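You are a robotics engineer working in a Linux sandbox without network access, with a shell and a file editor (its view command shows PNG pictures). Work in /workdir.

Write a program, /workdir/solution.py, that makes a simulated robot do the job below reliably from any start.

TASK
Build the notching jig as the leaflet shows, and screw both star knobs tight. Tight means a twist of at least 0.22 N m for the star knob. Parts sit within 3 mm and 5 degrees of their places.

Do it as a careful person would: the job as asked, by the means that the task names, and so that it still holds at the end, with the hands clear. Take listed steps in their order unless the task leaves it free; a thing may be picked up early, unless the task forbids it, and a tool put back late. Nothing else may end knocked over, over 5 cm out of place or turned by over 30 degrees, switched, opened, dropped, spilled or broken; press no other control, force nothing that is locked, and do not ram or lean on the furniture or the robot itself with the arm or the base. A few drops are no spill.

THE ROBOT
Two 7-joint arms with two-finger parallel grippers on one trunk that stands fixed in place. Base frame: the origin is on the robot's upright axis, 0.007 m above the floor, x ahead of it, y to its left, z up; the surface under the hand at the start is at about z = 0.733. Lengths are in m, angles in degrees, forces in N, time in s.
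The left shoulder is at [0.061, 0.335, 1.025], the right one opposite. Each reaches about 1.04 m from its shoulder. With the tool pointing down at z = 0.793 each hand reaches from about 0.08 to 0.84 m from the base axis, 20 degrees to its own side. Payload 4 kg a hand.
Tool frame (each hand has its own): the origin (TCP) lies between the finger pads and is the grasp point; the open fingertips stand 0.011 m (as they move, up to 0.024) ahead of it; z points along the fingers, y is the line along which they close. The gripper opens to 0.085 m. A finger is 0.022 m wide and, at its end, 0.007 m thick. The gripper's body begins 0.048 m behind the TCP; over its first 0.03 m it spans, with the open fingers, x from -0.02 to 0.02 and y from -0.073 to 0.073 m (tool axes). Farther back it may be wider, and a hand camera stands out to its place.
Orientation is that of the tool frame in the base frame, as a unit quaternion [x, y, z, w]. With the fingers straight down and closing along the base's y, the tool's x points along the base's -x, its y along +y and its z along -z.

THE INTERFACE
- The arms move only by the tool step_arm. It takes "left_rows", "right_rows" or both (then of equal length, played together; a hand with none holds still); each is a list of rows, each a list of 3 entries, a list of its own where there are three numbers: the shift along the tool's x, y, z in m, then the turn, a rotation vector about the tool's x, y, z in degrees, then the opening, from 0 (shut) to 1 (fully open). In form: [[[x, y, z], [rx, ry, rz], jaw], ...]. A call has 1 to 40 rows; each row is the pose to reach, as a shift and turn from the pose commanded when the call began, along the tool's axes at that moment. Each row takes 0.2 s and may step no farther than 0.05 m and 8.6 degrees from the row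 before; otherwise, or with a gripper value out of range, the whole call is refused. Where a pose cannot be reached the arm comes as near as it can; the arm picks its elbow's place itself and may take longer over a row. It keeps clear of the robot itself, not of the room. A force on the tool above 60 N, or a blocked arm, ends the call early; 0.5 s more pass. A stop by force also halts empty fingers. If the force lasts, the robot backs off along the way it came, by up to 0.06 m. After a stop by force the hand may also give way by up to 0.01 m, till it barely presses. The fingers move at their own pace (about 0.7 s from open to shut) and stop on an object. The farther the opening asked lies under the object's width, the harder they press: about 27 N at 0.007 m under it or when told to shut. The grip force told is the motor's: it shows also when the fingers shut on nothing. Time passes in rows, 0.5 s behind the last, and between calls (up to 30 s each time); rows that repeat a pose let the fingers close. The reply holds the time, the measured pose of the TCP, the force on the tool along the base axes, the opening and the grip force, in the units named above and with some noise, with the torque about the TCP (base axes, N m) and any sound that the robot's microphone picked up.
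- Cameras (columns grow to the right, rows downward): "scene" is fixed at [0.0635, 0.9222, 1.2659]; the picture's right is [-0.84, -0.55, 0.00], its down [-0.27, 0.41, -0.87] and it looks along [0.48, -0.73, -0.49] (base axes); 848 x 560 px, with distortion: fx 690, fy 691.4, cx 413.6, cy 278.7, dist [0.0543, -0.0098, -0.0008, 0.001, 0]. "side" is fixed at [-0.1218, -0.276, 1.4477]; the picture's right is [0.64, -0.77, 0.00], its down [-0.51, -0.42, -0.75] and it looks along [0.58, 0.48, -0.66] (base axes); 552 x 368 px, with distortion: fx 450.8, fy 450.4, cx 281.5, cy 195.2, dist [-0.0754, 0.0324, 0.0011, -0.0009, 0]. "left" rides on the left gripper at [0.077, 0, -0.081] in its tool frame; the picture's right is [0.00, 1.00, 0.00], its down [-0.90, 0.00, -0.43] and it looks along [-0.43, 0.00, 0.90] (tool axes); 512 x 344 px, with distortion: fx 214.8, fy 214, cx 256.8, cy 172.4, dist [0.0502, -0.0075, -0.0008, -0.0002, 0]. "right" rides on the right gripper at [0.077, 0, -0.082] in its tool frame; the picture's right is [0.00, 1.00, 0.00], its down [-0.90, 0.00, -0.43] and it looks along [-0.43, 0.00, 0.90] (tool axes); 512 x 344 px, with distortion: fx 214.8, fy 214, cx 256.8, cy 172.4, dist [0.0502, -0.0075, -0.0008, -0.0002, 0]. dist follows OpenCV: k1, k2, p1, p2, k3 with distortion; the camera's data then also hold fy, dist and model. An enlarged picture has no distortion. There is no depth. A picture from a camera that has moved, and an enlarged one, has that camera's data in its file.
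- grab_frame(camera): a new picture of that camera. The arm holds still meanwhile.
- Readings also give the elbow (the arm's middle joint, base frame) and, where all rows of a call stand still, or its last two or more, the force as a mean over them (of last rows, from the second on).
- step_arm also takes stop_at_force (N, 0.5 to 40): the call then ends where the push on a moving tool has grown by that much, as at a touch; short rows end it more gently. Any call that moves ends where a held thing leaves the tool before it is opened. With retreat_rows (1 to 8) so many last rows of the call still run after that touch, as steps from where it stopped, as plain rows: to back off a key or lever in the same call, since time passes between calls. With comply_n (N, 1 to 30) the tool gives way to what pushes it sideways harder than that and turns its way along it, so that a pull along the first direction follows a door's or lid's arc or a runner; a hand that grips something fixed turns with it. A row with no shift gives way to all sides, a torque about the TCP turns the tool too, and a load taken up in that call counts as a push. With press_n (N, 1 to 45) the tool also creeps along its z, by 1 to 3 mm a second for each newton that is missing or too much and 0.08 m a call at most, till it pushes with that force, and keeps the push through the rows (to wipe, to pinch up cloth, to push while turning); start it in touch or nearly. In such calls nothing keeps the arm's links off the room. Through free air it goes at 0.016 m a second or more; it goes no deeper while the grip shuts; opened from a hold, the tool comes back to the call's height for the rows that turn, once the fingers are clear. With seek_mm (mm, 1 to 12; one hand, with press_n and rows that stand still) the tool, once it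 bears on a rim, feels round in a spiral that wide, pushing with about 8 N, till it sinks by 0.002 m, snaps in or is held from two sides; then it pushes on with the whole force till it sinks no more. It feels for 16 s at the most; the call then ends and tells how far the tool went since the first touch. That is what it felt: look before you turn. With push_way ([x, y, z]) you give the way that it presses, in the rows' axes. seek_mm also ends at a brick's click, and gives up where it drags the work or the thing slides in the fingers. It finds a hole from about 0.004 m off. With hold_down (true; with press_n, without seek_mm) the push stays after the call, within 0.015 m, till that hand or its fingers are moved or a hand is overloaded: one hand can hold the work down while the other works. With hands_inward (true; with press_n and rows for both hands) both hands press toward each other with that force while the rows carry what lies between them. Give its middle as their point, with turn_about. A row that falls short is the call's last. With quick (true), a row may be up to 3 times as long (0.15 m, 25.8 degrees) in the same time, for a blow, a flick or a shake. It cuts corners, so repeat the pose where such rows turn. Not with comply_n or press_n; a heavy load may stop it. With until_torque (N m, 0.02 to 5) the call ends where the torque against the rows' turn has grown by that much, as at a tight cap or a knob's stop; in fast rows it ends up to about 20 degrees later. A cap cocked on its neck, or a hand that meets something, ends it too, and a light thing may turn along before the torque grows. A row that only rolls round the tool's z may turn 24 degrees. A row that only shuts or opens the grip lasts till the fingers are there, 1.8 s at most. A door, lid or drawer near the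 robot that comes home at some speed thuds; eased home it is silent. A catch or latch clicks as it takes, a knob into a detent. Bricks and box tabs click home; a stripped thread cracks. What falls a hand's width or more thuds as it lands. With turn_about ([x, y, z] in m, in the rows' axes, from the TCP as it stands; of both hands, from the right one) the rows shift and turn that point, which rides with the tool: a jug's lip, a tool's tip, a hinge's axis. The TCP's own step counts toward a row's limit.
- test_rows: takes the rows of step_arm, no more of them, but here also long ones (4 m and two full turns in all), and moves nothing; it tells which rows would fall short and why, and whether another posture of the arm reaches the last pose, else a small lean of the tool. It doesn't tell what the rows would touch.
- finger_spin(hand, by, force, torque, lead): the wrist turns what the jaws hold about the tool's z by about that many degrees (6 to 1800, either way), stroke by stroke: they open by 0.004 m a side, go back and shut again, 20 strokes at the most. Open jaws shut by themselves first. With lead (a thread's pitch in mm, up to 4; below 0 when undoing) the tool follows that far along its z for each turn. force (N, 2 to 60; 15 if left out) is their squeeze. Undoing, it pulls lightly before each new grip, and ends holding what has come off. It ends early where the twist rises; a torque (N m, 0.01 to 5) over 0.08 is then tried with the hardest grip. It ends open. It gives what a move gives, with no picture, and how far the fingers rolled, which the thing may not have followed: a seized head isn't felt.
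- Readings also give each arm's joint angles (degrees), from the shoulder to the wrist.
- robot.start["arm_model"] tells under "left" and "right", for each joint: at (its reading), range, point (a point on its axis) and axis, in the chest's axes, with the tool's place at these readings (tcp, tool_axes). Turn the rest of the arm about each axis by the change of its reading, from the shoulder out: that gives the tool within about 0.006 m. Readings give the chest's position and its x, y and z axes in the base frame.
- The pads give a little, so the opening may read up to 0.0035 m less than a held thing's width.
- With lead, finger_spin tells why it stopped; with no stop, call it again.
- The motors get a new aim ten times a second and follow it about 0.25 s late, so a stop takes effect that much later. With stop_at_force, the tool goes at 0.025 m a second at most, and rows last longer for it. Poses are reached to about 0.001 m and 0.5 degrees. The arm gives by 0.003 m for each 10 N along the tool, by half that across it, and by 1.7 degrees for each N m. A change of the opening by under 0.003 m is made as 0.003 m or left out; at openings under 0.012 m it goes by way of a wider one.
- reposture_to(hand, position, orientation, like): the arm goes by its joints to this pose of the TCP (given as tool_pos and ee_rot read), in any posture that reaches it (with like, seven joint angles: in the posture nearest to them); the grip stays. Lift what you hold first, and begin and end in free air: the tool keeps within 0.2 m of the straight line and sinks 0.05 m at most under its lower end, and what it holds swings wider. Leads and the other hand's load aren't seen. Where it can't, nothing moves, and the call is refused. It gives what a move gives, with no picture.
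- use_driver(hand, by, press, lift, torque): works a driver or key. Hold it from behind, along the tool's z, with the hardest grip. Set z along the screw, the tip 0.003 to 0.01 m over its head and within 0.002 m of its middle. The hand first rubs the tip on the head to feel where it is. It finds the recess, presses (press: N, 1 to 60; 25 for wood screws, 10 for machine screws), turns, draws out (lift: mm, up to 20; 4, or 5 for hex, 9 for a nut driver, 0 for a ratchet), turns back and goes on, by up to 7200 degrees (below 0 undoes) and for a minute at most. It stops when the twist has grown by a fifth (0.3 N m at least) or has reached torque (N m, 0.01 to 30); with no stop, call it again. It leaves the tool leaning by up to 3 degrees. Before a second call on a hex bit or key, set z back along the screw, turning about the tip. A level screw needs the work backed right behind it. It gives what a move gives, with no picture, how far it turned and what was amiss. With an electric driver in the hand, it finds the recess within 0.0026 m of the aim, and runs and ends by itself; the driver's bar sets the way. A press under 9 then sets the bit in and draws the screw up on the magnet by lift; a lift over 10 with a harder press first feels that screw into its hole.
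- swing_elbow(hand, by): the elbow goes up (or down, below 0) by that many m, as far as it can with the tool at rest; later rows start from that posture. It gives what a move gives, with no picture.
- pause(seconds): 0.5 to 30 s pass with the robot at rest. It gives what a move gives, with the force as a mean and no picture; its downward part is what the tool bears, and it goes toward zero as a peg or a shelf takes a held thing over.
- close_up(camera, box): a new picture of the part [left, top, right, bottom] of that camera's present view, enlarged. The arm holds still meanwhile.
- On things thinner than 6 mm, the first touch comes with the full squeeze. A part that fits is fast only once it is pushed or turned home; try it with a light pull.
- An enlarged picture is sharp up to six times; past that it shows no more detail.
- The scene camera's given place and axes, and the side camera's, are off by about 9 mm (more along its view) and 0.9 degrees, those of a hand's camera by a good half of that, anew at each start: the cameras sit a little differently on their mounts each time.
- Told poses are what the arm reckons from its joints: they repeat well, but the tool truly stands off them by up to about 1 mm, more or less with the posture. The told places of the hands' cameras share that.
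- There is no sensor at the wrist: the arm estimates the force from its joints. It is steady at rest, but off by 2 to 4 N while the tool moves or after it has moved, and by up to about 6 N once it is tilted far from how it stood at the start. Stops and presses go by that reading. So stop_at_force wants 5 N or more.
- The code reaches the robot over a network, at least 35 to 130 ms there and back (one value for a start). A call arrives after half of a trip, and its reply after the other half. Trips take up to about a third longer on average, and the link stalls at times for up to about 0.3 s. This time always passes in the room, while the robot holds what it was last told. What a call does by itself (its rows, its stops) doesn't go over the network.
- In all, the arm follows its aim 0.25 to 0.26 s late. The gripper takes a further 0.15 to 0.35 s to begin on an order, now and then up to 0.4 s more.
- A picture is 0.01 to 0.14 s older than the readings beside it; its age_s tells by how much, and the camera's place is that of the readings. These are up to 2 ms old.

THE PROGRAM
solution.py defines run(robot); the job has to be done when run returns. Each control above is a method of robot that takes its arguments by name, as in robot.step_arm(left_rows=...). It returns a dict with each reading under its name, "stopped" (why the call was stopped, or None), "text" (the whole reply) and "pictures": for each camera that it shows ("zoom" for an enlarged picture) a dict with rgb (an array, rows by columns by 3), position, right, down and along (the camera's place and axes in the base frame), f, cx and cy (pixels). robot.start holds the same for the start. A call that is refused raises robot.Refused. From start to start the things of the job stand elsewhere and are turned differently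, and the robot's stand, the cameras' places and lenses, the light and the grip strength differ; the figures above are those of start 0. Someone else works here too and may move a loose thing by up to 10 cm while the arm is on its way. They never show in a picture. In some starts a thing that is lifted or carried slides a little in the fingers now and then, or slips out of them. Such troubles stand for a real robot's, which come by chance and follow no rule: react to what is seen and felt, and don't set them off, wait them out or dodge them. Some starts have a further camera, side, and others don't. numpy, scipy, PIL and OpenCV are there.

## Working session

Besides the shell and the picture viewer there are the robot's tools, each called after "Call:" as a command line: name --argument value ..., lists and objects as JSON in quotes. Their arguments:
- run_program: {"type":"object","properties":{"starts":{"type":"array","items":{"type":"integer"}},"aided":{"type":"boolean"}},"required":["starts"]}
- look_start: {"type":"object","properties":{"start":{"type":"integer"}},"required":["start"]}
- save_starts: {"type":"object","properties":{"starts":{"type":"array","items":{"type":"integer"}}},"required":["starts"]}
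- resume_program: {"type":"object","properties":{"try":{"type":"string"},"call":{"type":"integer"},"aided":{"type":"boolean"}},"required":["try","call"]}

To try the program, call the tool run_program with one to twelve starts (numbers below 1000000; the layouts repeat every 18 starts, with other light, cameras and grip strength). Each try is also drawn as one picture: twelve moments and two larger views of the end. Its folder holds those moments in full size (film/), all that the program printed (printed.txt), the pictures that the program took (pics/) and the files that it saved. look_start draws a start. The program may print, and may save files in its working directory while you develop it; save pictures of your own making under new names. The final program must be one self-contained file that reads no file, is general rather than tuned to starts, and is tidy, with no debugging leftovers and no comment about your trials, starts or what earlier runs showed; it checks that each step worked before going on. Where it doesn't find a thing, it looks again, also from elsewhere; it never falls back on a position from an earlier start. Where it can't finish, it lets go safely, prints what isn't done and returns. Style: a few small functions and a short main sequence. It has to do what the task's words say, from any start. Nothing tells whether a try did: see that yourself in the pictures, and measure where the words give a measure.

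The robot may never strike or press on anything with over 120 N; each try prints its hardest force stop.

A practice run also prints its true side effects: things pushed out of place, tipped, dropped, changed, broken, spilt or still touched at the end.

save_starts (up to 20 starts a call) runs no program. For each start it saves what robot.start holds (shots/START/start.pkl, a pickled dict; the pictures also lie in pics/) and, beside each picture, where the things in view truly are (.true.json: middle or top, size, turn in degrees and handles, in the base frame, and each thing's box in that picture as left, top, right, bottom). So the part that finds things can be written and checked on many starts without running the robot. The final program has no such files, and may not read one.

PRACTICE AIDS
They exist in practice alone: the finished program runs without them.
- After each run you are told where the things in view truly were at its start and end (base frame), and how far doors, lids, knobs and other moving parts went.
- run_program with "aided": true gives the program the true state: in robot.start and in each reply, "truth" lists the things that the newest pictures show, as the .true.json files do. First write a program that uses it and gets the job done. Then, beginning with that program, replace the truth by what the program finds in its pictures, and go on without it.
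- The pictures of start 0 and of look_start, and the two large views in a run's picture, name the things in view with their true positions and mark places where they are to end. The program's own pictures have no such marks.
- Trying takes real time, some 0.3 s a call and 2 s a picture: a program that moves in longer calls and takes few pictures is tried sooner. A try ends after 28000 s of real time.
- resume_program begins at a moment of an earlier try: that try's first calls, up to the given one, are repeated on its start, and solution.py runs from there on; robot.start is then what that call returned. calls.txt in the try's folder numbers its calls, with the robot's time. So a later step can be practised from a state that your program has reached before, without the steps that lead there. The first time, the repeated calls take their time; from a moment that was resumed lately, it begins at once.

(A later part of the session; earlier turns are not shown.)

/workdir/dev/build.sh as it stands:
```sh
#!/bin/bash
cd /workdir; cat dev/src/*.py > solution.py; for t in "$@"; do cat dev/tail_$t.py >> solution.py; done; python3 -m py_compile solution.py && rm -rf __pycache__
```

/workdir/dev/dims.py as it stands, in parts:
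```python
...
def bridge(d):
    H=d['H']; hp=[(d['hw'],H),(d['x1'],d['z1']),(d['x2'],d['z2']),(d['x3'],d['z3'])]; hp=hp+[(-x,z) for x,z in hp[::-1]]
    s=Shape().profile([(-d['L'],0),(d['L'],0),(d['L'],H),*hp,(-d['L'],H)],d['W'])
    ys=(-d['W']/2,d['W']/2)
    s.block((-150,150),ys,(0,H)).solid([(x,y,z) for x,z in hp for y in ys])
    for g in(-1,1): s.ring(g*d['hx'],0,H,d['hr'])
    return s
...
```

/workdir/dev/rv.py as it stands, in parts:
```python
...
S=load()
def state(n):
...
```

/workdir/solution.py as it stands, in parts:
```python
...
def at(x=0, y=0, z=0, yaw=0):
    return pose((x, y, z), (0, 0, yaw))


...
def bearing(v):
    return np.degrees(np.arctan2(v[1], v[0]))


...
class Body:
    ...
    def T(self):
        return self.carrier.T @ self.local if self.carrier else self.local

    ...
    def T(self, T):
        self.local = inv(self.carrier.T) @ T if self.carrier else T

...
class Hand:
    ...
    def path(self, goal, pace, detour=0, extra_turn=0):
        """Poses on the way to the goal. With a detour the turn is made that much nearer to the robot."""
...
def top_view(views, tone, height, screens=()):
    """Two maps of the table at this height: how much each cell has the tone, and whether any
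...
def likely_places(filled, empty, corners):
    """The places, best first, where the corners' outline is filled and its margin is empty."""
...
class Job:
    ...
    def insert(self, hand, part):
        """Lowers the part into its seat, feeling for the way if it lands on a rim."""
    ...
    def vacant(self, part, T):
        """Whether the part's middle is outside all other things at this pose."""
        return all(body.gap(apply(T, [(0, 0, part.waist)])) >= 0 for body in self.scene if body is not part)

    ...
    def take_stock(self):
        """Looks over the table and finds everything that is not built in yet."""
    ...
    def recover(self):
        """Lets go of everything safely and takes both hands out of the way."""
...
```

View /workdir/runs/058_start128/film.png

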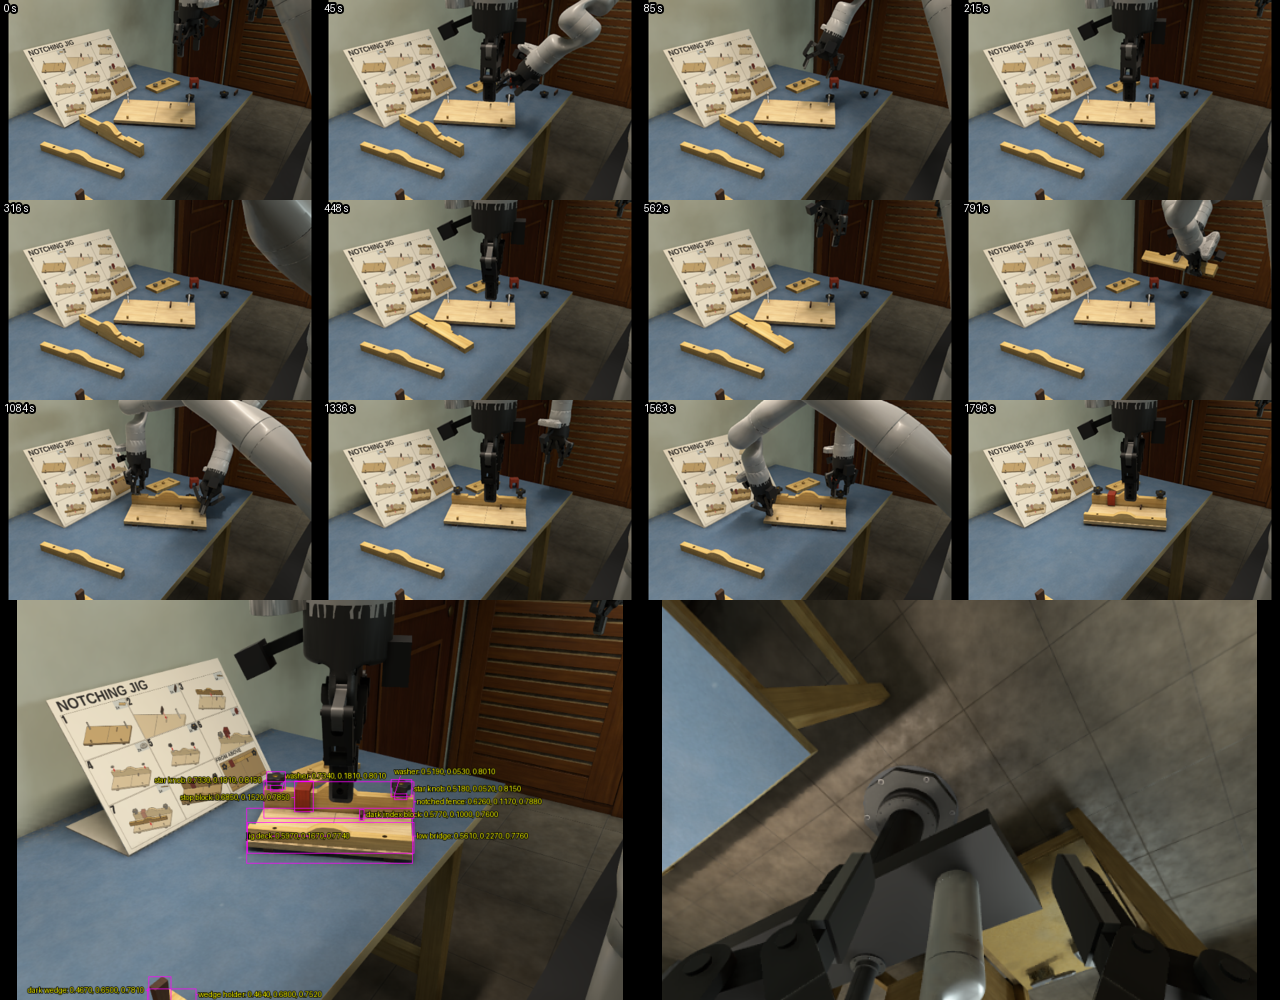

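Call:
run_program --starts '[86,87,89,90,91,94]'

```text
start 86: the program ran to its end; ended at 1113 s after 565 calls; force stops 0; side effects: none; picture: runs/059_start86/film.png
truly, at the start (base frame, m): jig deck middle [0.545, 0.065, 0.768], turned 175.0 degrees; low bridge middle [0.521, 0.386, 0.75], turned 157.0 degrees; dark index block middle [0.316, -0.088, 0.74], turned 161.0 degrees; notched fence middle [0.53, 0.252, 0.762], turned 170.0 degrees; stop block middle [0.428, -0.111, 0.755], turned 109.0 degrees; washer middle [0.624, -0.162, 0.757], turned -91.0 degrees; washer middle [0.623, -0.216, 0.757], turned -91.0 degrees; star knob middle [0.336, 0.117, 0.744], turned -20.0 degrees; star knob middle [0.53, -0.139, 0.744], turned 64.0 degrees; washer holder middle [0.623, -0.214, 0.746], turned -91.0 degrees; leaflet middle [0.849, 0.026, 0.864], turned -96.0 degrees
truly, at the end (base frame, m): jig deck middle [0.547, 0.061, 0.768], turned 175.0 degrees; low bridge middle [0.553, 0.131, 0.77], turned 175.0 degrees; dark index block middle [0.491, 0.018, 0.754], turned 175.0 degrees; notched fence middle [0.542, 0.004, 0.782], turned 175.0 degrees; stop block middle [0.609, -0.003, 0.779], turned 85.0 degrees; washer middle [0.417, 0.015, 0.795], turned -116.0 degrees; washer middle [0.666, -0.008, 0.795], turned -97.0 degrees; star knob middle [0.418, 0.016, 0.809], turned 35.0 degrees; star knob middle [0.665, -0.008, 0.809], turned 179.0 degrees; dark wedge middle [0.457, 0.544, 0.775], turned -96.0 degrees; dark wedge middle [0.464, 0.604, 0.775], turned -96.0 degrees; wedge holder middle [0.461, 0.574, 0.746], turned -96.0 degrees
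The jig is built and both star knobs are tight.

start 87: the program ran to its end; ended at 1025 s after 535 calls; force stops 0; side effects: none; picture: runs/059_start87/film.png
truly, at the start (base frame, m): jig deck middle [0.37, 0.169, 0.779], turned -93.0 degrees; low bridge middle [0.47, 0.528, 0.762], turned 1.0 degrees; dark index block middle [0.699, -0.096, 0.752], turned -46.0 degrees; notched fence middle [0.518, 0.281, 0.774], turned 91.0 degrees; stop block middle [0.554, -0.014, 0.767], turned -3.0 degrees; washer middle [0.514, -0.106, 0.768], turned -100.0 degrees; washer middle [0.504, -0.16, 0.768], turned -100.0 degrees; star knob middle [0.379, -0.15, 0.755], turned -11.0 degrees; star knob middle [0.299, -0.095, 0.755], turned 38.0 degrees; washer holder middle [0.505, -0.158, 0.757], turned -100.0 degrees; leaflet middle [0.767, 0.18, 0.876], turned -90.0 degrees
truly, at the end (base frame, m): jig deck middle [0.375, 0.171, 0.779], turned -95.0 degrees; low bridge middle [0.306, 0.176, 0.782], turned -95.0 degrees; dark index block middle [0.419, 0.115, 0.766], turned 85.0 degrees; notched fence middle [0.433, 0.166, 0.794], turned -95.0 degrees; stop block middle [0.439, 0.234, 0.791], turned -4.0 degrees; washer middle [0.423, 0.042, 0.806], turned -40.0 degrees; washer middle [0.444, 0.29, 0.806], turned -139.0 degrees; star knob middle [0.424, 0.043, 0.82], turned 59.0 degrees; star knob middle [0.442, 0.29, 0.82], turned -156.0 degrees; dark wedge middle [0.282, 0.596, 0.787], turned -84.0 degrees; dark wedge middle [0.276, 0.656, 0.787], turned -84.0 degrees; wedge holder middle [0.279, 0.626, 0.758], turned -84.0 degrees
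The jig is built and both star knobs are tight.

start 89: the program ran to its end; ended at 1440 s after 724 calls; force stops 0; side effects: none; picture: runs/059_start89/film.png
truly, at the start (base frame, m): jig deck middle [0.379, 0.262, 0.772], turned 101.0 degrees; low bridge middle [0.412, 0.566, 0.755], turned -171.0 degrees; dark index block middle [0.61, 0.188, 0.745], turned 33.0 degrees; notched fence middle [0.463, 0.482, 0.767], turned 2.0 degrees; stop block middle [0.405, -0.094, 0.76], turned 79.0 degrees; washer middle [0.595, -0.005, 0.761], turned -100.0 degrees; washer middle [0.585, -0.058, 0.761], turned -100.0 degrees; star knob middle [0.354, 0.042, 0.748], turned -131.0 degrees; star knob middle [0.43, 0.0, 0.748], turned 140.0 degrees; leaflet middle [0.759, 0.407, 0.868], turned -82.0 degrees; washer holder middle [0.586, -0.056, 0.75], turned -100.0 degrees; dark wedge middle [0.308, 0.69, 0.78], turned -84.0 degrees
truly, at the end (base frame, m): jig deck middle [0.378, 0.261, 0.772], turned 101.0 degrees; low bridge middle [0.447, 0.275, 0.775], turned 101.0 degrees; dark index block middle [0.321, 0.303, 0.759], turned 101.0 degrees; notched fence middle [0.321, 0.25, 0.787], turned 101.0 degrees; stop block middle [0.334, 0.183, 0.784], turned -169.0 degrees; washer middle [0.297, 0.372, 0.799], turned -65.0 degrees; washer middle [0.345, 0.127, 0.799], turned -45.0 degrees; star knob middle [0.346, 0.126, 0.813], turned -39.0 degrees; star knob middle [0.297, 0.371, 0.813], turned -113.0 degrees; dark wedge middle [0.308, 0.69, 0.78], turned -84.0 degrees; dark wedge middle [0.301, 0.75, 0.78], turned -84.0 degrees; wedge holder middle [0.305, 0.72, 0.751], turned -84.0 degrees
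Trouble: the bridge was not found
Trouble: the bridge was not found
Trouble: the bridge was not found
Trouble: the bridge was not found
Trouble: the bridge was not found
The jig is built and both star knobs are tight.

start 90: the program ran to its end; ended at 1120 s after 564 calls; force stops 0; side effects: none; picture: runs/059_start90/film.png
truly, at the start (base frame, m): jig deck middle [0.355, 0.213, 0.772], turned 75.0 degrees; low bridge middle [0.515, 0.539, 0.754], turned -180.0 degrees; dark index block middle [0.508, 0.151, 0.744], turned -172.0 degrees; notched fence middle [0.496, 0.426, 0.766], turned 6.0 degrees; stop block middle [0.562, 0.303, 0.759], turned -140.0 degrees; washer middle [0.553, -0.045, 0.761], turned -109.0 degrees; washer middle [0.535, -0.096, 0.761], turned -109.0 degrees; star knob middle [0.372, -0.166, 0.748], turned -116.0 degrees; star knob middle [0.555, 0.102, 0.748], turned -34.0 degrees; washer holder middle [0.535, -0.094, 0.75], turned -109.0 degrees; dark wedge middle [0.395, 0.671, 0.779], turned -96.0 degrees; dark wedge middle [0.4, 0.731, 0.779], turned -96.0 degrees; wedge holder middle [0.398, 0.701, 0.75], turned -96.0 degrees; leaflet middle [0.778, 0.222, 0.868], turned -92.0 degrees
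truly, at the end (base frame, m): jig deck middle [0.357, 0.214, 0.772], turned 73.0 degrees; low bridge middle [0.424, 0.195, 0.774], turned 73.0 degrees; dark index block middle [0.326, 0.278, 0.758], turned 73.0 degrees; notched fence middle [0.301, 0.231, 0.786], turned 73.0 degrees; stop block middle [0.282, 0.165, 0.783], turned 163.0 degrees; washer middle [0.337, 0.35, 0.799], turned 28.0 degrees; washer middle [0.266, 0.111, 0.799], turned -78.0 degrees; star knob middle [0.266, 0.11, 0.813], turned -61.0 degrees; star knob middle [0.337, 0.352, 0.813], turned 82.0 degrees; dark wedge middle [0.395, 0.671, 0.779], turned -96.0 degrees; dark wedge middle [0.4, 0.731, 0.779], turned -96.0 degrees; wedge holder middle [0.398, 0.701, 0.75], turned -96.0 degrees
Trouble: the star knob is not where it was expected
The jig is built and both star knobs are tight.

start 91: the program ran to its end; ended at 1171 s after 576 calls; force stops 0; side effects: none; picture: runs/059_start91/film.png
truly, at the start (base frame, m): jig deck middle [0.45, 0.132, 0.771], turned -179.0 degrees; low bridge middle [0.5, 0.368, 0.753], turned -11.0 degrees; dark index block middle [0.343, -0.231, 0.743], turned 113.0 degrees; notched fence middle [0.45, 0.288, 0.765], turned -9.0 degrees; stop block middle [0.541, 0.001, 0.758], turned 167.0 degrees; washer middle [0.637, -0.132, 0.76], turned -121.0 degrees; washer middle [0.609, -0.178, 0.76], turned -121.0 degrees; star knob middle [0.342, -0.078, 0.747], turned 60.0 degrees; star knob middle [0.468, -0.044, 0.747], turned -131.0 degrees; washer holder middle [0.61, -0.176, 0.749], turned -121.0 degrees; leaflet middle [0.828, 0.007, 0.867], turned -99.0 degrees
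truly, at the end (base frame, m): jig deck middle [0.451, 0.135, 0.771], turned 180.0 degrees; low bridge middle [0.451, 0.205, 0.773], turned 0.0 degrees; dark index block middle [0.399, 0.087, 0.757], turned 0.0 degrees; notched fence middle [0.451, 0.077, 0.785], turned 180.0 degrees; stop block middle [0.519, 0.077, 0.782], turned 89.0 degrees; washer middle [0.326, 0.078, 0.798], turned -136.0 degrees; washer middle [0.576, 0.077, 0.798], turned -148.0 degrees; star knob middle [0.574, 0.077, 0.812], turned -180.0 degrees; star knob middle [0.327, 0.077, 0.812], turned -37.0 degrees; dark wedge middle [0.399, 0.551, 0.778], turned -91.0 degrees; dark wedge middle [0.4, 0.611, 0.778], turned -91.0 degrees; wedge holder middle [0.4, 0.581, 0.749], turned -91.0 degrees
Trouble: the star knob is not where it was expected
The jig is built and both star knobs are tight.

start 94: the program ran to its end; ended at 1179 s after 591 calls; force stops 0; side effects: none; picture: runs/059_start94/film.png
truly, at the start (base frame, m): jig deck middle [0.475, 0.055, 0.784], turned -90.0 degrees; low bridge middle [0.607, 0.413, 0.766], turned 175.0 degrees; dark index block middle [0.424, -0.177, 0.756], turned -87.0 degrees; notched fence middle [0.506, 0.258, 0.778], turned 179.0 degrees; stop block middle [0.333, -0.029, 0.771], turned -69.0 degrees; washer middle [0.507, -0.187, 0.773], turned -92.0 degrees; washer middle [0.505, -0.241, 0.773], turned -92.0 degrees; star knob middle [0.336, -0.239, 0.76], turned -128.0 degrees; star knob middle [0.619, -0.332, 0.76], turned 76.0 degrees; washer holder middle [0.505, -0.239, 0.762], turned -92.0 degrees; leaflet middle [0.775, -0.057, 0.88], turned -74.0 degrees
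truly, at the end (base frame, m): jig deck middle [0.479, 0.053, 0.784], turned -92.0 degrees; low bridge middle [0.409, 0.054, 0.786], turned 88.0 degrees; dark index block middle [0.526, -0.001, 0.77], turned -92.0 degrees; notched fence middle [0.537, 0.051, 0.798], turned -92.0 degrees; stop block middle [0.539, 0.119, 0.795], turned 178.0 degrees; washer middle [0.54, 0.176, 0.811], turned -119.0 degrees; washer middle [0.534, -0.073, 0.811], turned -25.0 degrees; star knob middle [0.535, -0.074, 0.825], turned -15.0 degrees; star knob middle [0.539, 0.176, 0.825], turned -159.0 degrees; dark wedge middle [0.38, 0.515, 0.791], turned -90.0 degrees; dark wedge middle [0.38, 0.575, 0.791], turned -90.0 degrees; wedge holder middle [0.38, 0.545, 0.762], turned -90.0 degrees; washer holder middle [0.505, -0.239, 0.762], turned -92.0 degrees
Trouble: the stop block slipped out of the fingers
The jig is built and both star knobs are tight.
```

```bash
cd /workdir && cp solution.py /tmp/solution_058.py && cat > dev/tail_s.py <<'E'

def run(robot):
    job = Job(Spy(robot)); job.recover(); job.take_stock(); job.take_stock()
    print([p.name for p in job.steps if p.T is None])
E
dev/build.sh log s
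```

```text
(no output)
```

Call:
run_program --starts '[89]' --aided true

```text
start 89: the program ran to its end; ended at 248 s after 100 calls; force stops 0; side effects: none; picture: runs/060_start89/film.png
truly, at the start (base frame, m): jig deck middle [0.379, 0.262, 0.772], turned 101.0 degrees; low bridge middle [0.412, 0.566, 0.755], turned -171.0 degrees; dark index block middle [0.61, 0.188, 0.745], turned 33.0 degrees; notched fence middle [0.463, 0.482, 0.767], turned 2.0 degrees; stop block middle [0.405, -0.094, 0.76], turned 79.0 degrees; washer middle [0.595, -0.005, 0.761], turned -100.0 degrees; washer middle [0.585, -0.058, 0.761], turned -100.0 degrees; star knob middle [0.354, 0.042, 0.748], turned -131.0 degrees; star knob middle [0.43, 0.0, 0.748], turned 140.0 degrees; leaflet middle [0.759, 0.407, 0.868], turned -82.0 degrees; washer holder middle [0.586, -0.056, 0.75], turned -100.0 degrees; dark wedge middle [0.308, 0.69, 0.78], turned -84.0 degrees
truly, at the end (base frame, m): jig deck middle [0.379, 0.262, 0.772], turned 101.0 degrees; low bridge middle [0.412, 0.566, 0.755], turned -171.0 degrees; dark index block middle [0.61, 0.188, 0.745], turned 33.0 degrees; notched fence middle [0.463, 0.482, 0.767], turned 2.0 degrees; stop block middle [0.405, -0.094, 0.76], turned 79.0 degrees; washer middle [0.595, -0.005, 0.761], turned -100.0 degrees; washer middle [0.585, -0.058, 0.761], turned -100.0 degrees; star knob middle [0.354, 0.042, 0.748], turned -131.0 degrees; star knob middle [0.43, 0.0, 0.748], turned 140.0 degrees; dark wedge middle [0.308, 0.69, 0.78], turned -84.0 degrees; dark wedge middle [0.301, 0.75, 0.78], turned -84.0 degrees; wedge holder middle [0.305, 0.72, 0.751], turned -84.0 degrees
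['bridge']
```

```bash
cd /workdir && cp /tmp/solution_058.py solution.py; grep -h "bridge\|fence\|SURVEY" runs/060_start89/log.txt | cut -c1-150; cat > /tmp/b.py <<'E'
import sys; sys.path.insert(0,'/workdir/dev')
from rv import *
from PIL import Image
job,recs,view=state('60_89'); rows=[]
for s in [int(l.split()[-1]) for l in open('/workdir/runs/060_start89/log.txt') if l.startswith('SURVEY')]:
    V=[view(i) for i in [i for i in range(s+1,len(recs)) if recs[i][0]=='close_up'][:8]]
    t,e=S.top_view(V,job.bridge.tone,job.table+12)
    f=.5*(1-e)+.5*t*(1-e/2); print([(T[:2,3].tolist(),round(S.bearing(T[:,0]))) for T in S.likely_places(f,e,job.bridge.outline)[:14] if job.vacant(job.bridge,T@S.at(z=job.table))])
    m=(np.dstack([t,t,e])*255).astype(np.uint8)[:346,128:640]
    rows.append(np.hstack([V[0].rgb.clip(0,255).astype(np.uint8),V[1].rgb.clip(0,255).astype(np.uint8),m]))
Image.fromarray(np.vstack(rows)).save('/workdir/pics/a.png')
E
python3 /tmp/b.py
```

```text
SURVEY [] call 4
SEARCH ['bridge'] call 45
  tried bridge 16 0.34[459. 481. 735.][-0. -0.  1.] 0.34[458. 470. 744.][-0.  1.  0.]
  tried bridge 32 0.52[463. 482. 755.][ 0. -0.  1.] 0.49[419. 550. 764.][ 0.  1. -0.]
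INSPECT ['bridge'] call 45
  tried bridge 8 0.29[464. 492. 764.][ 0.  1. -0.] 0.29[464. 483. 755.][-0. -0.  1.]
  CLOSELY bridge 8 0.35[464. 492. 764.][ 0.  1. -0.]
  tried bridge 4 0.29[409. 580. 764.][-0.  1.  0.] 0.22[418. 555. 764.][-0.  1. -0.]
  CLOSELY bridge 4 0.22[418. 555. 764.][-0.  1. -0.]
  tried bridge 3 0.28[528. 500. 764.][ 0.  1. -0.] 0.23[528. 472. 764.][-0.  1. -0.]
  CLOSELY bridge 3 0.29[528. 500. 764.][ 0.  1. -0.]
SEARCH ['fence'] call 58
  tried fence 24 0.41[456. 482. 735.][0. 0. 1.] 0.41[455. 481. 735.][-0. -0.  1.]
  tried fence 48 0.39[415. 588. 765.][0. 1. 0.] 0.39[467. 479. 755.][-0. -0.  1.]
INSPECT ['fence'] call 58
  tried fence 8 0.93[464. 482. 735.][ 0. -0.  1.] 0.24[459. 481. 735.][-0.  0.  1.]
  CLOSELY fence 8 0.90[464. 482. 735.][ 0. -0.  1.]
SURVEY [] call 66
SEARCH ['bridge'] call 83
  tried bridge 16 0.32[717. 289. 744.][0. 1. 0.] 0.25[ 663. -196.  735.][-0. -0.  1.]
  tried bridge 32 0.42[418. 567. 755.][-0. -0.  1.] 0.34[173. 519. 755.][0. 0. 1.]
INSPECT ['bridge'] call 83
  tried bridge 4 0.24[412. 573. 755.][-0. -0.  1.] 0.23[410. 578. 764.][-0.  1. -0.]
  CLOSELY bridge 4 0.22[412. 573. 755.][-0. -0.  1.]
  tried bridge 8 0.28[163. 488. 755.][0. 0. 1.] 0.27[180. 479. 755.][ 0. -0.  1.]
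  CLOSELY bridge 8 0.26[163. 488. 755.][0. 0. 1.]
  tried bridge 2 0.26[685. 269. 744.][0. 1. 0.] 0.23[717. 284. 744.][0. 1. 0.]
  CLOSELY bridge 2 0.24[717. 284. 744.][0. 1. 0.]
  tried bridge 2 0.12[113. 462. 764.][ 0.  1. -0.] 0.05[107. 501. 764.][-0.  1. -0.]
  CLOSELY bridge 2 0.12[113. 462. 764.][ 0.  1. -0.]
[([372.0, 556.0], 9)]
[]
```

```bash
cd /workdir; md5sum solution.py /tmp/solution_058.py; cat /tmp/b.py; wc -l dev/src/*.py
```

```text
45e50f33c78afb857198b39ab2ac3ca3  solution.py
45e50f33c78afb857198b39ab2ac3ca3  /tmp/solution_058.py
import sys; sys.path.insert(0,'/workdir/dev')
from rv import *
from PIL import Image
job,recs,view=state('60_89'); rows=[]
for s in [int(l.split()[-1]) for l in open('/workdir/runs/060_start89/log.txt') if l.startswith('SURVEY')]:
    V=[view(i) for i in [i for i in range(s+1,len(recs)) if recs[i][0]=='close_up'][:8]]
    t,e=S.top_view(V,job.bridge.tone,job.table+12)
    f=.5*(1-e)+.5*t*(1-e/2); print([(T[:2,3].tolist(),round(S.bearing(T[:,0]))) for T in S.likely_places(f,e,job.bridge.outline)[:14] if job.vacant(job.bridge,T@S.at(z=job.table))])
    m=(np.dstack([t,t,e])*255).astype(np.uint8)[:346,128:640]
    rows.append(np.hstack([V[0].rgb.clip(0,255).astype(np.uint8),V[1].rgb.clip(0,255).astype(np.uint8),m]))
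Image.fromarray(np.vstack(rows)).save('/workdir/pics/a.png')
  157 dev/src/a_geometry.py
   99 dev/src/b_shapes.py
  221 dev/src/c_fit.py
  232 dev/src/d_hand.py
   55 dev/src/e_find.py
  778 dev/src/f_job.py
   15 dev/src/g_main.py
 1557 total
```

View /workdir/pics/a.png

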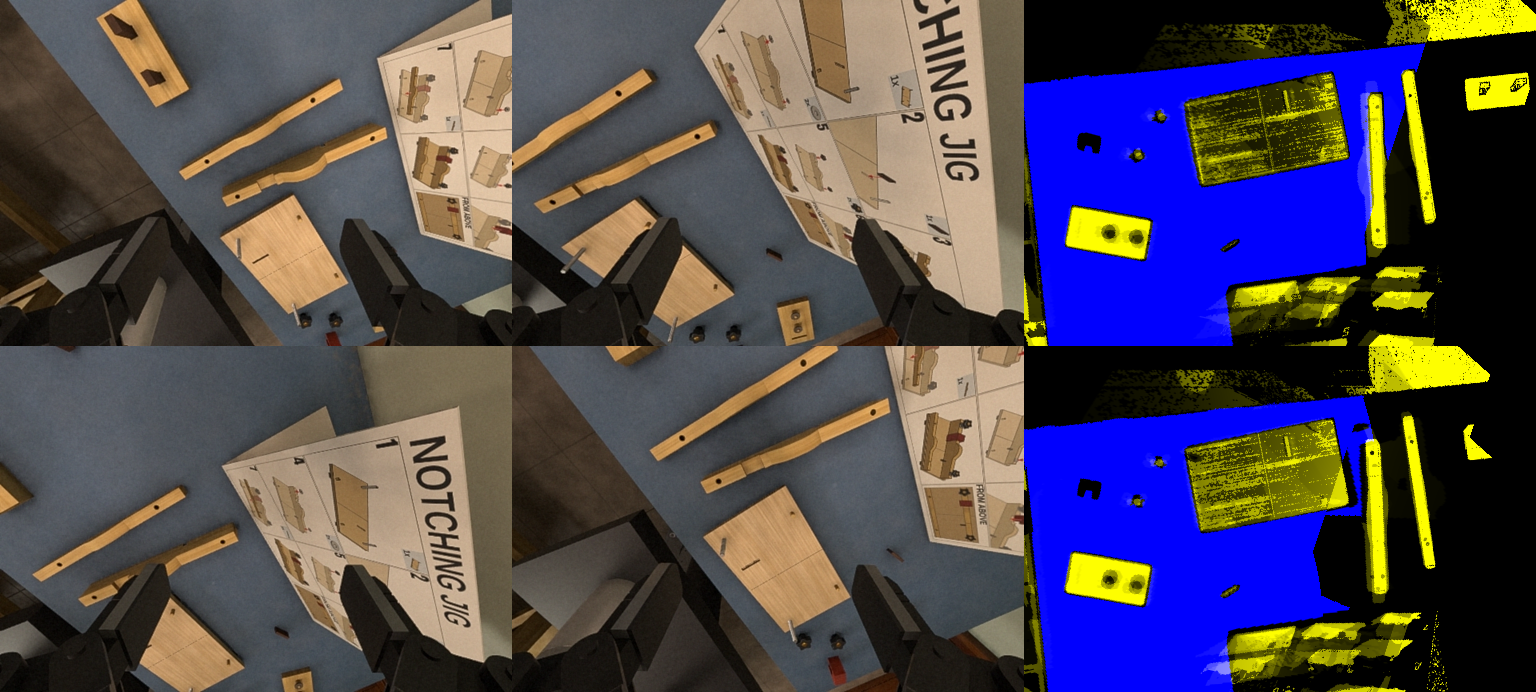

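```bash
cd /workdir; cat dev/src/e_find.py; sed -n 1,330p dev/src/f_job.py
```

```text
# ---------------------------------------------------------------- finding by colour

def top_view(views, tone, height, screens=()):
    """Two maps of the table at this height: how much each cell has the tone, and whether any
    view sees the table through it. What the fingers or the screens cover does not count."""
    points = np.dstack([GRID, np.full(GRID.shape[:2], height)])
    toned, weights, empty = 0, 1e-3, 0
    for view in views:
        red, green, blue = view.rgb[..., 0], view.rgb[..., 1], blueness(view.rgb)
        table = blue >= min(0.125, blue.max())
        looks = np.dstack([blue, (red - green) / (red + green + 6), red / (np.median(green[table]) + 1)])
        clear = cv2.erode(view.clear_of(view.stance), np.ones((13, 13)), borderValue=0) * view.clear_of(*screens)
        px = view.project(points)
        weight = sample(clear, px) * unit(view.camera[:3, 3] - points)[..., 2] ** 4
        toned, weights = toned + weight * sample(cv2.inRange(looks, *tone) / 255, px), weights + weight
        empty = np.maximum(empty, sample(1.0 * table, px) * (weight > 0.1))
    return toned / weights, empty


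def table_top(empty):
    """The cells within the table's outline."""
    cells = cv2.findNonZero(cv2.erode((empty > 0.5).astype(np.uint8), np.ones((5, 5))))
    return 1 if cells is None else cv2.fillConvexPoly(np.zeros(empty.shape), cv2.convexHull(cells), 1)


def likely_places(filled, empty, corners):
    """The places, best first, where the corners' outline is filled and its margin is empty."""
    radius = norm(corners[:, :2], axis=1).max()
    half = int(radius / CELL) + 6
    yaws, scores = np.arange(0, 180, 3 if radius > 100 else 10), []
    for yaw in yaws:
        inside = np.zeros((2 * half + 1,) * 2)
        outline = apply(at(yaw=yaw), corners)[:, 1::-1] / CELL + half
        cv2.fillConvexPoly(inside, cv2.convexHull((16 * outline).astype(np.int32)), 1, shift=4)
        margin = cv2.dilate(inside, cv2.getStructuringElement(cv2.MORPH_ELLIPSE, (11, 11))) - inside
        scores.append(cv2.filter2D(filled, -1, inside / inside.sum()) ** 2 * cv2.filter2D(empty, -1, margin / margin.sum()))
    best, turned = np.max(scores, axis=0), yaws[np.argmax(scores, axis=0)]
    peaks = (best >= cv2.dilate(best, np.ones((9, 9)))) & (best > 0.05)
    found = sorted(zip(best[peaks], GRID[peaks], turned[peaks]), key=FIRST, reverse=True)
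    return [at(x, y, yaw=yaw) for _, (x, y), yaw in found[:100]]


def likely_bars(points):
    """The middles and directions, as poses, of the two bars that hold the most of these points."""
    points = np.random.default_rng(0).permutation(points)[:2000]
    for _ in range(2):
        if len(points) > 20:
            ways = unit(points - np.roll(points, 1, axis=0))
            near = (norm(np.cross(points - points[:, None], ways[:, None]), axis=2) < 25) & (cdist(points, points) < 240)
            members = near[near.sum(axis=1).argmax()]
            bar, points = points[members], points[~members]
            way = np.linalg.svd(bar - bar.mean(axis=0), full_matrices=False)[2][0]
            yield at(*bar.mean(axis=0), bearing(way)) @ pose(turn=(0, -np.degrees(np.arcsin(way[2])), 0))


# ---------------------------------------------------------------- the job

Plan = namedtuple("Plan", "cost hand tool tipped width here there")


class Part(Body):
    """A part of the kit. It is widest at the height `waist`, looks the same after a turn by
    `period`, and comes to lie by one of the turns in `falls` if it tips over."""

    def __init__(self, name, shape, tone, waist, period=360, falls=(), reversible=False):
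        super().__init__(None, shape, name)
        self.tone, self.waist, self.period, self.falls, self.reversible = tone, waist, period, falls, reversible
        self.outline = np.vstack(shape.corners)
        self.long = bool(np.ptp(self.outline[:, 0]) > 100)
        self.base = self.seat = self.entry = self.grips = self.source = None
        self.turned = 0

    def goes(self, base, seat, entry, *grips):
        """It belongs at `seat` on its base, and first meets that base `entry` higher up. A grip is
        the jaws' yaw, the width there, the height of the contact and the fingertips' reach past it."""
        self.base, self.seat, self.entry, self.grips = base, seat, entry, grips
        return self

    @property
    def mounted(self):
        return self.base is not None and self.carrier is self.base

    @property
    def corners(self):
        return apply(self.T, self.outline)

    @property
    def home(self):
        return self.base.T @ self.seat

    @property
    def fallen(self):
        return bool(self.falls) and self.T[2, 2] < 0.7

    @property
    def mirrors(self):
        """Leaning steel takes on the table's colour."""
        return self.tone is GREY and self.T[2, 2] < 0.8

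    @property
    def leeway(self):
        """Lying level, it may shift and turn on its ground; leaning, it may move in all ways."""
        up = self.T[2, :3] ** 2
        return np.r_[10.1 - 10 * up, 0.05 + 10 * up] if up.max() > 0.999 else np.full(6, 5.0)

    def engaged(self, height):
        """Whether it is in line with its seat, and less than this height above it."""
        miss = offset(self.home, self.T)
        return norm(miss[:2]) + self.long * abs(wrap(miss[5], self.period)) < 2 and miss[2] < height

    def turns(self):
        """The turns after which it looks the same."""
        flips = [at(), pose((0, 0, 2 * self.waist), (180, 0, 0))] if self.reversible else [at()]
        return [flip @ at(yaw=yaw) for flip in flips for yaw in range(0, 360, self.period)]

    def rests(self):
        """Its poses on a level top, each centred over the origin."""
        yield at()
        for turn in self.falls:
            corners = apply(pose(turn=turn), self.outline)
            yield pose(-corners.min(axis=0) - np.ptp(corners, axis=0) * (0.5, 0.5, 0), turn)

    def leanings(self, T):
        """Poses like this one, but propped up at an end or at a side."""
        middle, along = apply(T, (0, 0, self.waist)), unit(T[:3, 0] * (1, 1, 0))
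        for turn in (*np.outer((-40, -20, 20, 40), np.cross(UP, along)), -35 * along, 35 * along):
            leant = pose(middle, turn) @ at(*-middle) @ T
            yield at(z=apply(T, self.outline)[:, 2].min() - apply(leant, self.outline)[:, 2].min()) @ leant

    def holds(self, leans, grips=None, frame=at()):
        """The ways to hold it: the tool's pose on the part, the width between the jaws, a cost.
        Leaning fingers have to reach well past a thin part."""
        ranked = enumerate(grips or self.grips)
        for (rank, (yaw, width, height, depth)), flip, lean in itertools.product(ranked, (0, 180), leans):
            if lean and depth < 4:
                aside, depth = np.clip(-lean / 4, -5, 5), 4
            else:
                aside, depth = 0, depth - 11 * abs(np.sin(np.radians(lean)))
            contact = frame @ at(0, 0, height, yaw + flip) @ DOWN @ pose(turn=(0, lean, 0))
            tool = contact @ at(-aside, 0, depth - fingertips(width))
            if self.shape.distance(apply(tool, hand_points(width + 12))).min() > 2:
                yield tool, width, rank + abs(lean) / 15 + 3 * (abs(lean) > 30)

    def side_holds(self):
        """Holds for a long part that lies on its side, which leave its middle free."""
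        width, roll = self.shape.corners[0][:, 2].max(), -90 * np.sign(self.T[2, 1])
        for x in (-100, 100):
            yield from self.holds(LEANS[1:-1], [(0, width, 0, 7)], pose((x, 0, width / 2), (roll, 0, 0)))

    def slanted_holds(self, goal):
        """Holds that are clear of the ground both as the part lies and as it will lie at the goal."""
        ups = goal[2, :3], self.T[2, :3]
        for axis, lean in itertools.product(np.r_[np.eye(3), -np.eye(3)], (-24, -8, 0, 8, 24)):
            if abs(ups @ axis).max() > 0.4 or np.dot(*ups) < -0.3:
                continue
            spread, back = self.outline @ axis, unit(sum(ups) * (1 - abs(axis)))
            width = round(np.ptp(spread))
            tool = pose(UP * self.waist * (1 - abs(axis)) + axis * (spread.min() + width / 2))
            tool[:3, :3] = np.c_[np.cross(back, axis), axis, -back]
            tool = tool @ pose(turn=(0, lean, 0)) @ at(z=8 - fingertips(width))
            for up in ups:
                tool = at(*up * max((self.outline @ up).min() + 0.7 - (apply(tool, hand_points(width)) @ up).min(), 0)) @ tool
            pads = list(itertools.product((-9, 0, 9), (2 - width / 2, width / 2 - 2), fingertips(width) - np.r_[2, 7, 12]))
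            if max(tool[:3, 2] @ up for up in ups) < -0.58 and self.shape.distance(apply(tool, pads)).min() < 0:
                yield tool, width, abs(lean) / 15


class Job:
    def __init__(self, robot):
        self.robot = robot
        self.hands = [Hand(robot, "left"), Hand(robot, "right")]
        self.table, self.calibrated, self.surveys = 740.0, False, 0
        deck = self.deck = Part("deck", deck_shape(), PALE, 14)
        self.holder = Part("washer holder", holder_shape(), YELLOW, 7)
        self.leaflet = Part("leaflet", leaflet_shape(), ANY, 3)
        self.index = Part("index block", index_shape(), DARK, 9, 180, [(90, 0, 0), (0, 90, 0)], reversible=True)
        self.index.goes(deck, at(52, 48, 14, 90), 6, (0, 6, 14, 6))
        self.fence = Part("fence", fence_shape(), YELLOW, 23, 360, [(90, 0, 0), (-90, 0, 0)])
        self.fence.goes(deck, at(0, 58, 20), 53.2, (0, 20, 36, 17))
        self.washers = [Part("washer", washer_shape(), GREY, 2, 20)
                        .goes(deck, at(x, 58, 62), 11.2, (0, 24, 1.5, 0.6)) for x in (-125, 125)]
        self.knobs = [Part("star knob", knob_shape(), DARK, 19, 72, [(0, -58, 0), (0, -90, 0), (0, 180, 0)])
                      .goes(deck, at(x, 58, 65), 8.2, (90, 37, 19, 13)) for x in (-125, 125)]
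        self.stop = Part("stop block", stop_shape(), RED, 39, 180, [(90, 0, 0), (0, 90, 0), (180, 0, 0)])
        self.stop.goes(self.fence, at(-68, 0, 4, 90), 38, (90, 41, 38, 14), (0, 30, 46, 6))
        self.bridge = Part("bridge", bridge_shape(), YELLOW, 12, 180, [(90, 0, 0)])
        self.bridge.goes(deck, at(0, -70, 20), 14, (0, 18, 23, 16))
        self.steps = [self.index, self.fence, *self.washers, *self.knobs, self.stop, self.bridge]

    @property
    def scene(self):
        return [body for body in (self.deck, self.holder, self.leaflet, *self.steps) if body.local is not None]

    # ---- moving about

    def crowding(self, points, *ignored):
        """A cost for how near these points come to the table and the things on it."""
        gaps = [body.gap(points) for body in self.scene if body not in ignored]
        return sum(max(10 - gap, 0) ** 2 / 20 + 100 * (gap < 0) for gap in gaps) + 100 * (points[:, 2].min() < self.table)

    def tightness(self, T, opening, *ignored):
        """A cost for how little room a hand has at this pose."""
        corners = np.vstack([body.corners for body in self.scene if body not in ignored])
        poked = hand_shape(opening).distance(apply(inv(T), corners)).min() < 0
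        return self.crowding(apply(T, hand_points(opening)), *ignored) + 100 * poked

    def take_turn(self, hand):
        """The other hand makes room for this one."""
        for other in self.hands:
            if other is not hand and norm(offset(other.T, other.rest)[:3]) > 20:
                self.park(other)

    def park(self, hand):
        if hand.T[2, 3] < self.table + 280:
            self.fly(hand, hand.rest)
        hand.straighten()

    def lifted(self, T):
        """This pose of a part, raised to the height at which things are carried."""
        return at(z=max(self.table + CARRY_HEIGHT + 25 * (1 - T[2, 2]) + min(150 * abs(T[2, 0]), 60) - T[2, 3], 20)) @ T

    def fly(self, hand, goal):
        """Through the air to the goal, by the route with the most room."""
        if hand.load and not hand.load.long and hand.overbent:
            hand.rise(150)
            hand.straighten()
        points = hand_points(hand.opening)[::3]
        if hand.load:
            points = np.r_[points, apply(hand.load.local, hand.load.shape.edges[::10, :3])]
        routes = [hand.route(goal, detour=detour) for detour in (0, 1, 100, 200)]
        costs = [k / 10 + max(self.crowding(apply(T, points), hand.load) + 50 * np.isinf(hand.strain(T)) for T in route[::2])
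                 for k, route in enumerate(routes)]
        hand.follow(routes[np.argmin(costs)])

    def best_turn(self, hand, part, place, tool, width, arriving=False):
        """Of the part's like turns at this place, the one that suits the hand best, and its cost.
        Arriving, the fingertips go no lower than the seat."""
        best, lowest = (np.inf, None), apply(tool, hand_points(width + 12))[:, 2].min()
        tool = at(z=max(1 - lowest, 0) * (arriving and place[2, 2] > 0.9)) @ tool
        for turn in part.turns():
            cost = max(hand.strain(T @ turn @ tool) for T in (place, self.lifted(place)))
            if cost < best[0]:
                best = min(best, (cost + self.tightness(place @ turn @ tool, width + 12, part), turn), key=FIRST)
        return best

    def plan(self, part, goal, holds):
        """The best way to take the part to the goal. A far part may be tipped a little by the grip."""
        plans = []
        for hand, (tool, width, cost) in itertools.product(self.hands, holds):
            arrival, there = self.best_turn(hand, part, goal, tool, width, arriving=True)
            for tip in (0, -7, 7, -14, 14) if part.period > 90 and not part.fallen else (0,):
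                tipped = tool @ at(z=15) @ pose(turn=(tip, 0, 0)) @ at(z=-15)
                departure, here = self.best_turn(hand, part, part.T, tipped, width)
                plans.append(Plan(cost + departure + arrival + abs(tip) / 2, hand, tool, tipped, width, here, there))
        return min(plans, key=FIRST, default=Plan(np.inf, *[None] * 6))

    # ---- measuring

    def measure(self, views, part, reach, leeway=None):
        before = part.T
        if fit(views, [part], {part: leeway or part.leeway}, reach, self.scene) < 0.4:
            part.T = before
            raise Trouble(f"the {part.name} is not where it was expected")

    def measure_base(self, hand, part, reach, views=None):
        views = views or hand.look(None, apply(part.home, circle(0, 0, 0, 45, 8)))
        for base in dict.fromkeys((self.deck, part.base)):
            self.measure(views, base, reach)

    def measure_load(self, hand):
        """Measures the held part anew if it has slid in the fingers."""
        part = hand.load
        near = part.shape.edges[:, :3][abs(apply(part.local, part.shape.edges[:, :3])[:, 0] - 60) < (45 if part.long else 99)]
        views = hand.look(part.corners, apply(part.T, near)) if part.long else hand.look(part.corners)
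        return follow_slide(views, part, abs(part.local[1, :3]), self.scene)

    # ---- handling

    def hover(self, hand, part, tool, width):
        self.take_turn(hand)
        hand.opening = max(width + 12, 24)
        self.fly(hand, self.lifted(part.T) @ tool)

    def touch(self, hand, T):
        hand.opening = 0
        self.fly(hand, at(z=100) @ T)
        hand.move(at(z=15) @ T)
        hand.lower(20)

    def straddle(self, hand, part, tool, leeway=None):
        """From above the part: measures it and lowers the open fingers round it.
        Square to a washer they go farther, so that they bear on the ground if it lies flat."""
        self.measure(hand.look(part.corners), part, 4, leeway)
        above = at(z=part.corners[:, 2].max() + 36 - (part.T @ tool)[2, 3])
        hand.move(above @ part.T @ tool)
        self.measure(hand.look(part.corners), part, 2, leeway)
        hand.settle(above @ part.T @ tool, 0.4)
        overreach = 4.5 * (part in self.washers and tool[2, 2] < -0.999)
        if hand.lower(hand.T[2, 3] - (part.T @ tool)[2, 3] + overreach, 3) > 3 + overreach:
            hand.setbacks.append(part.T @ tool)
            raise Trouble(f"the fingers met something over the {part.name}")

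    def grasp(self, part, plan):
        if plan.cost > 100:
            raise Trouble(f"there is no way to handle the {part.name}")
        hand, part.T = plan.hand, part.T @ plan.here
        self.hover(hand, part, plan.tipped, plan.width)
        self.straddle(hand, part, plan.tipped)
        hand.jaws(0)
        if abs(hand.width - plan.width + 1) > 3.5:
            hand.setbacks.append(hand.T)
            raise Trouble(f"the fingers missed the {part.name}")
        return hand

    def pick(self, part, plan):
        hand = self.grasp(part, plan)
        views = hand.look(part.corners)
        part.source, part.T = part.T, part.T @ plan.tipped @ inv(plan.tool)
        part.T = part.T @ at(yaw=offset(part.T, hand.T @ inv(plan.tool))[5])
        across, swivel = abs(plan.tool[:3, 1]), 0.01 if part is self.index else 5
        leeway = np.r_[0.01 + 2 * across, 5.05 - 5 * across] if part.long else (2, 2, 2, 5, 5, swivel)
        fit(views, [part], {part: np.minimum(part.leeway, leeway)}, 2, self.scene)
        hand.load = part
        part.attach(hand)
        hand.rise((self.lifted(part.T) - part.T)[2, 3])
        return hand

    def present(self, hand, part):
        """Brings the held part just over the place where it enters its seat."""
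        aside = at(y=-0.7 * part.seat[1, 3] * part.long)
        self.fly(hand, self.lifted(part.base.T @ aside @ part.seat) @ inv(part.local))
        self.measure_load(hand)
        self.measure_base(hand, part, 6)
        hand.move(part.home @ at(z=part.entry + 5) @ inv(part.local))
        if self.measure_load(hand) < 0.45:
            raise Trouble(f"the {part.name} has shifted in the fingers")
        if not part.long:
            self.measure_base(hand, part, 2)
        hand.settle(part.home @ at(z=part.entry + 5) @ inv(part.local))

    def enter(self, hand, part):
        """Dips a long part onto the tips of its pins, nudging its ends till neither is caught.
        Pushed farther with one end caught, it would tip and jam."""
        above = part.T
        for x, front, rear in NUDGES:
            hand.settle(above @ at(x, (front + rear) / 2, yaw=np.degrees((front - rear) / 225)) @ inv(part.local))
            free = hand.dip(1, 1, 1)
            hand.wiggle(5)
            push, moment = hand.dip(2, 1, 1) - free
            if push / 2 + abs(moment) / 0.225 < 1.4:
                return True
            hand.rise(12)
        return False

    def insert(self, hand, part):
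        """Lowers the part into its seat, feeling for the way if it lands on a rim."""
        tips = apply(inv(part.local), hand_points(hand.width))[:, 2].min()
        floor = part.home[2, 3] + max(0.7 - tips, 0)
        if not part.long or self.enter(hand, part):
            hand.lower(part.T[2, 3] - floor + 0.7)
            for seek in (2, 2, 4):
                if part.T[2, 3] > floor + 1.5:
                    hand.press(press_n=7, seek_mm=seek)
        if part.T[2, 3] <= floor + 1.5:
            return True
        hand.rise(max(part.home[2, 3] + part.entry + 15 - part.T[2, 3], 1))
        return False

    def start_thread(self, hand, knob):
        """Sets the knob on its stud and gives it a first turn."""
        hand.lower(9)
        hand.twist(knob.T, STROKE, press_n=5)
        knob.turned = STROKE
        self.measure_load(hand)
        self.measure_base(hand, knob, 3)
        if knob.engaged(knob.entry):
            return True
        hand.twist(knob.T, -STROKE - 20)
        hand.rise(15)
        return False

    def let_go(self, hand):
        if hand.load:
            hand.load.attach(None)
        hand.load = None
```

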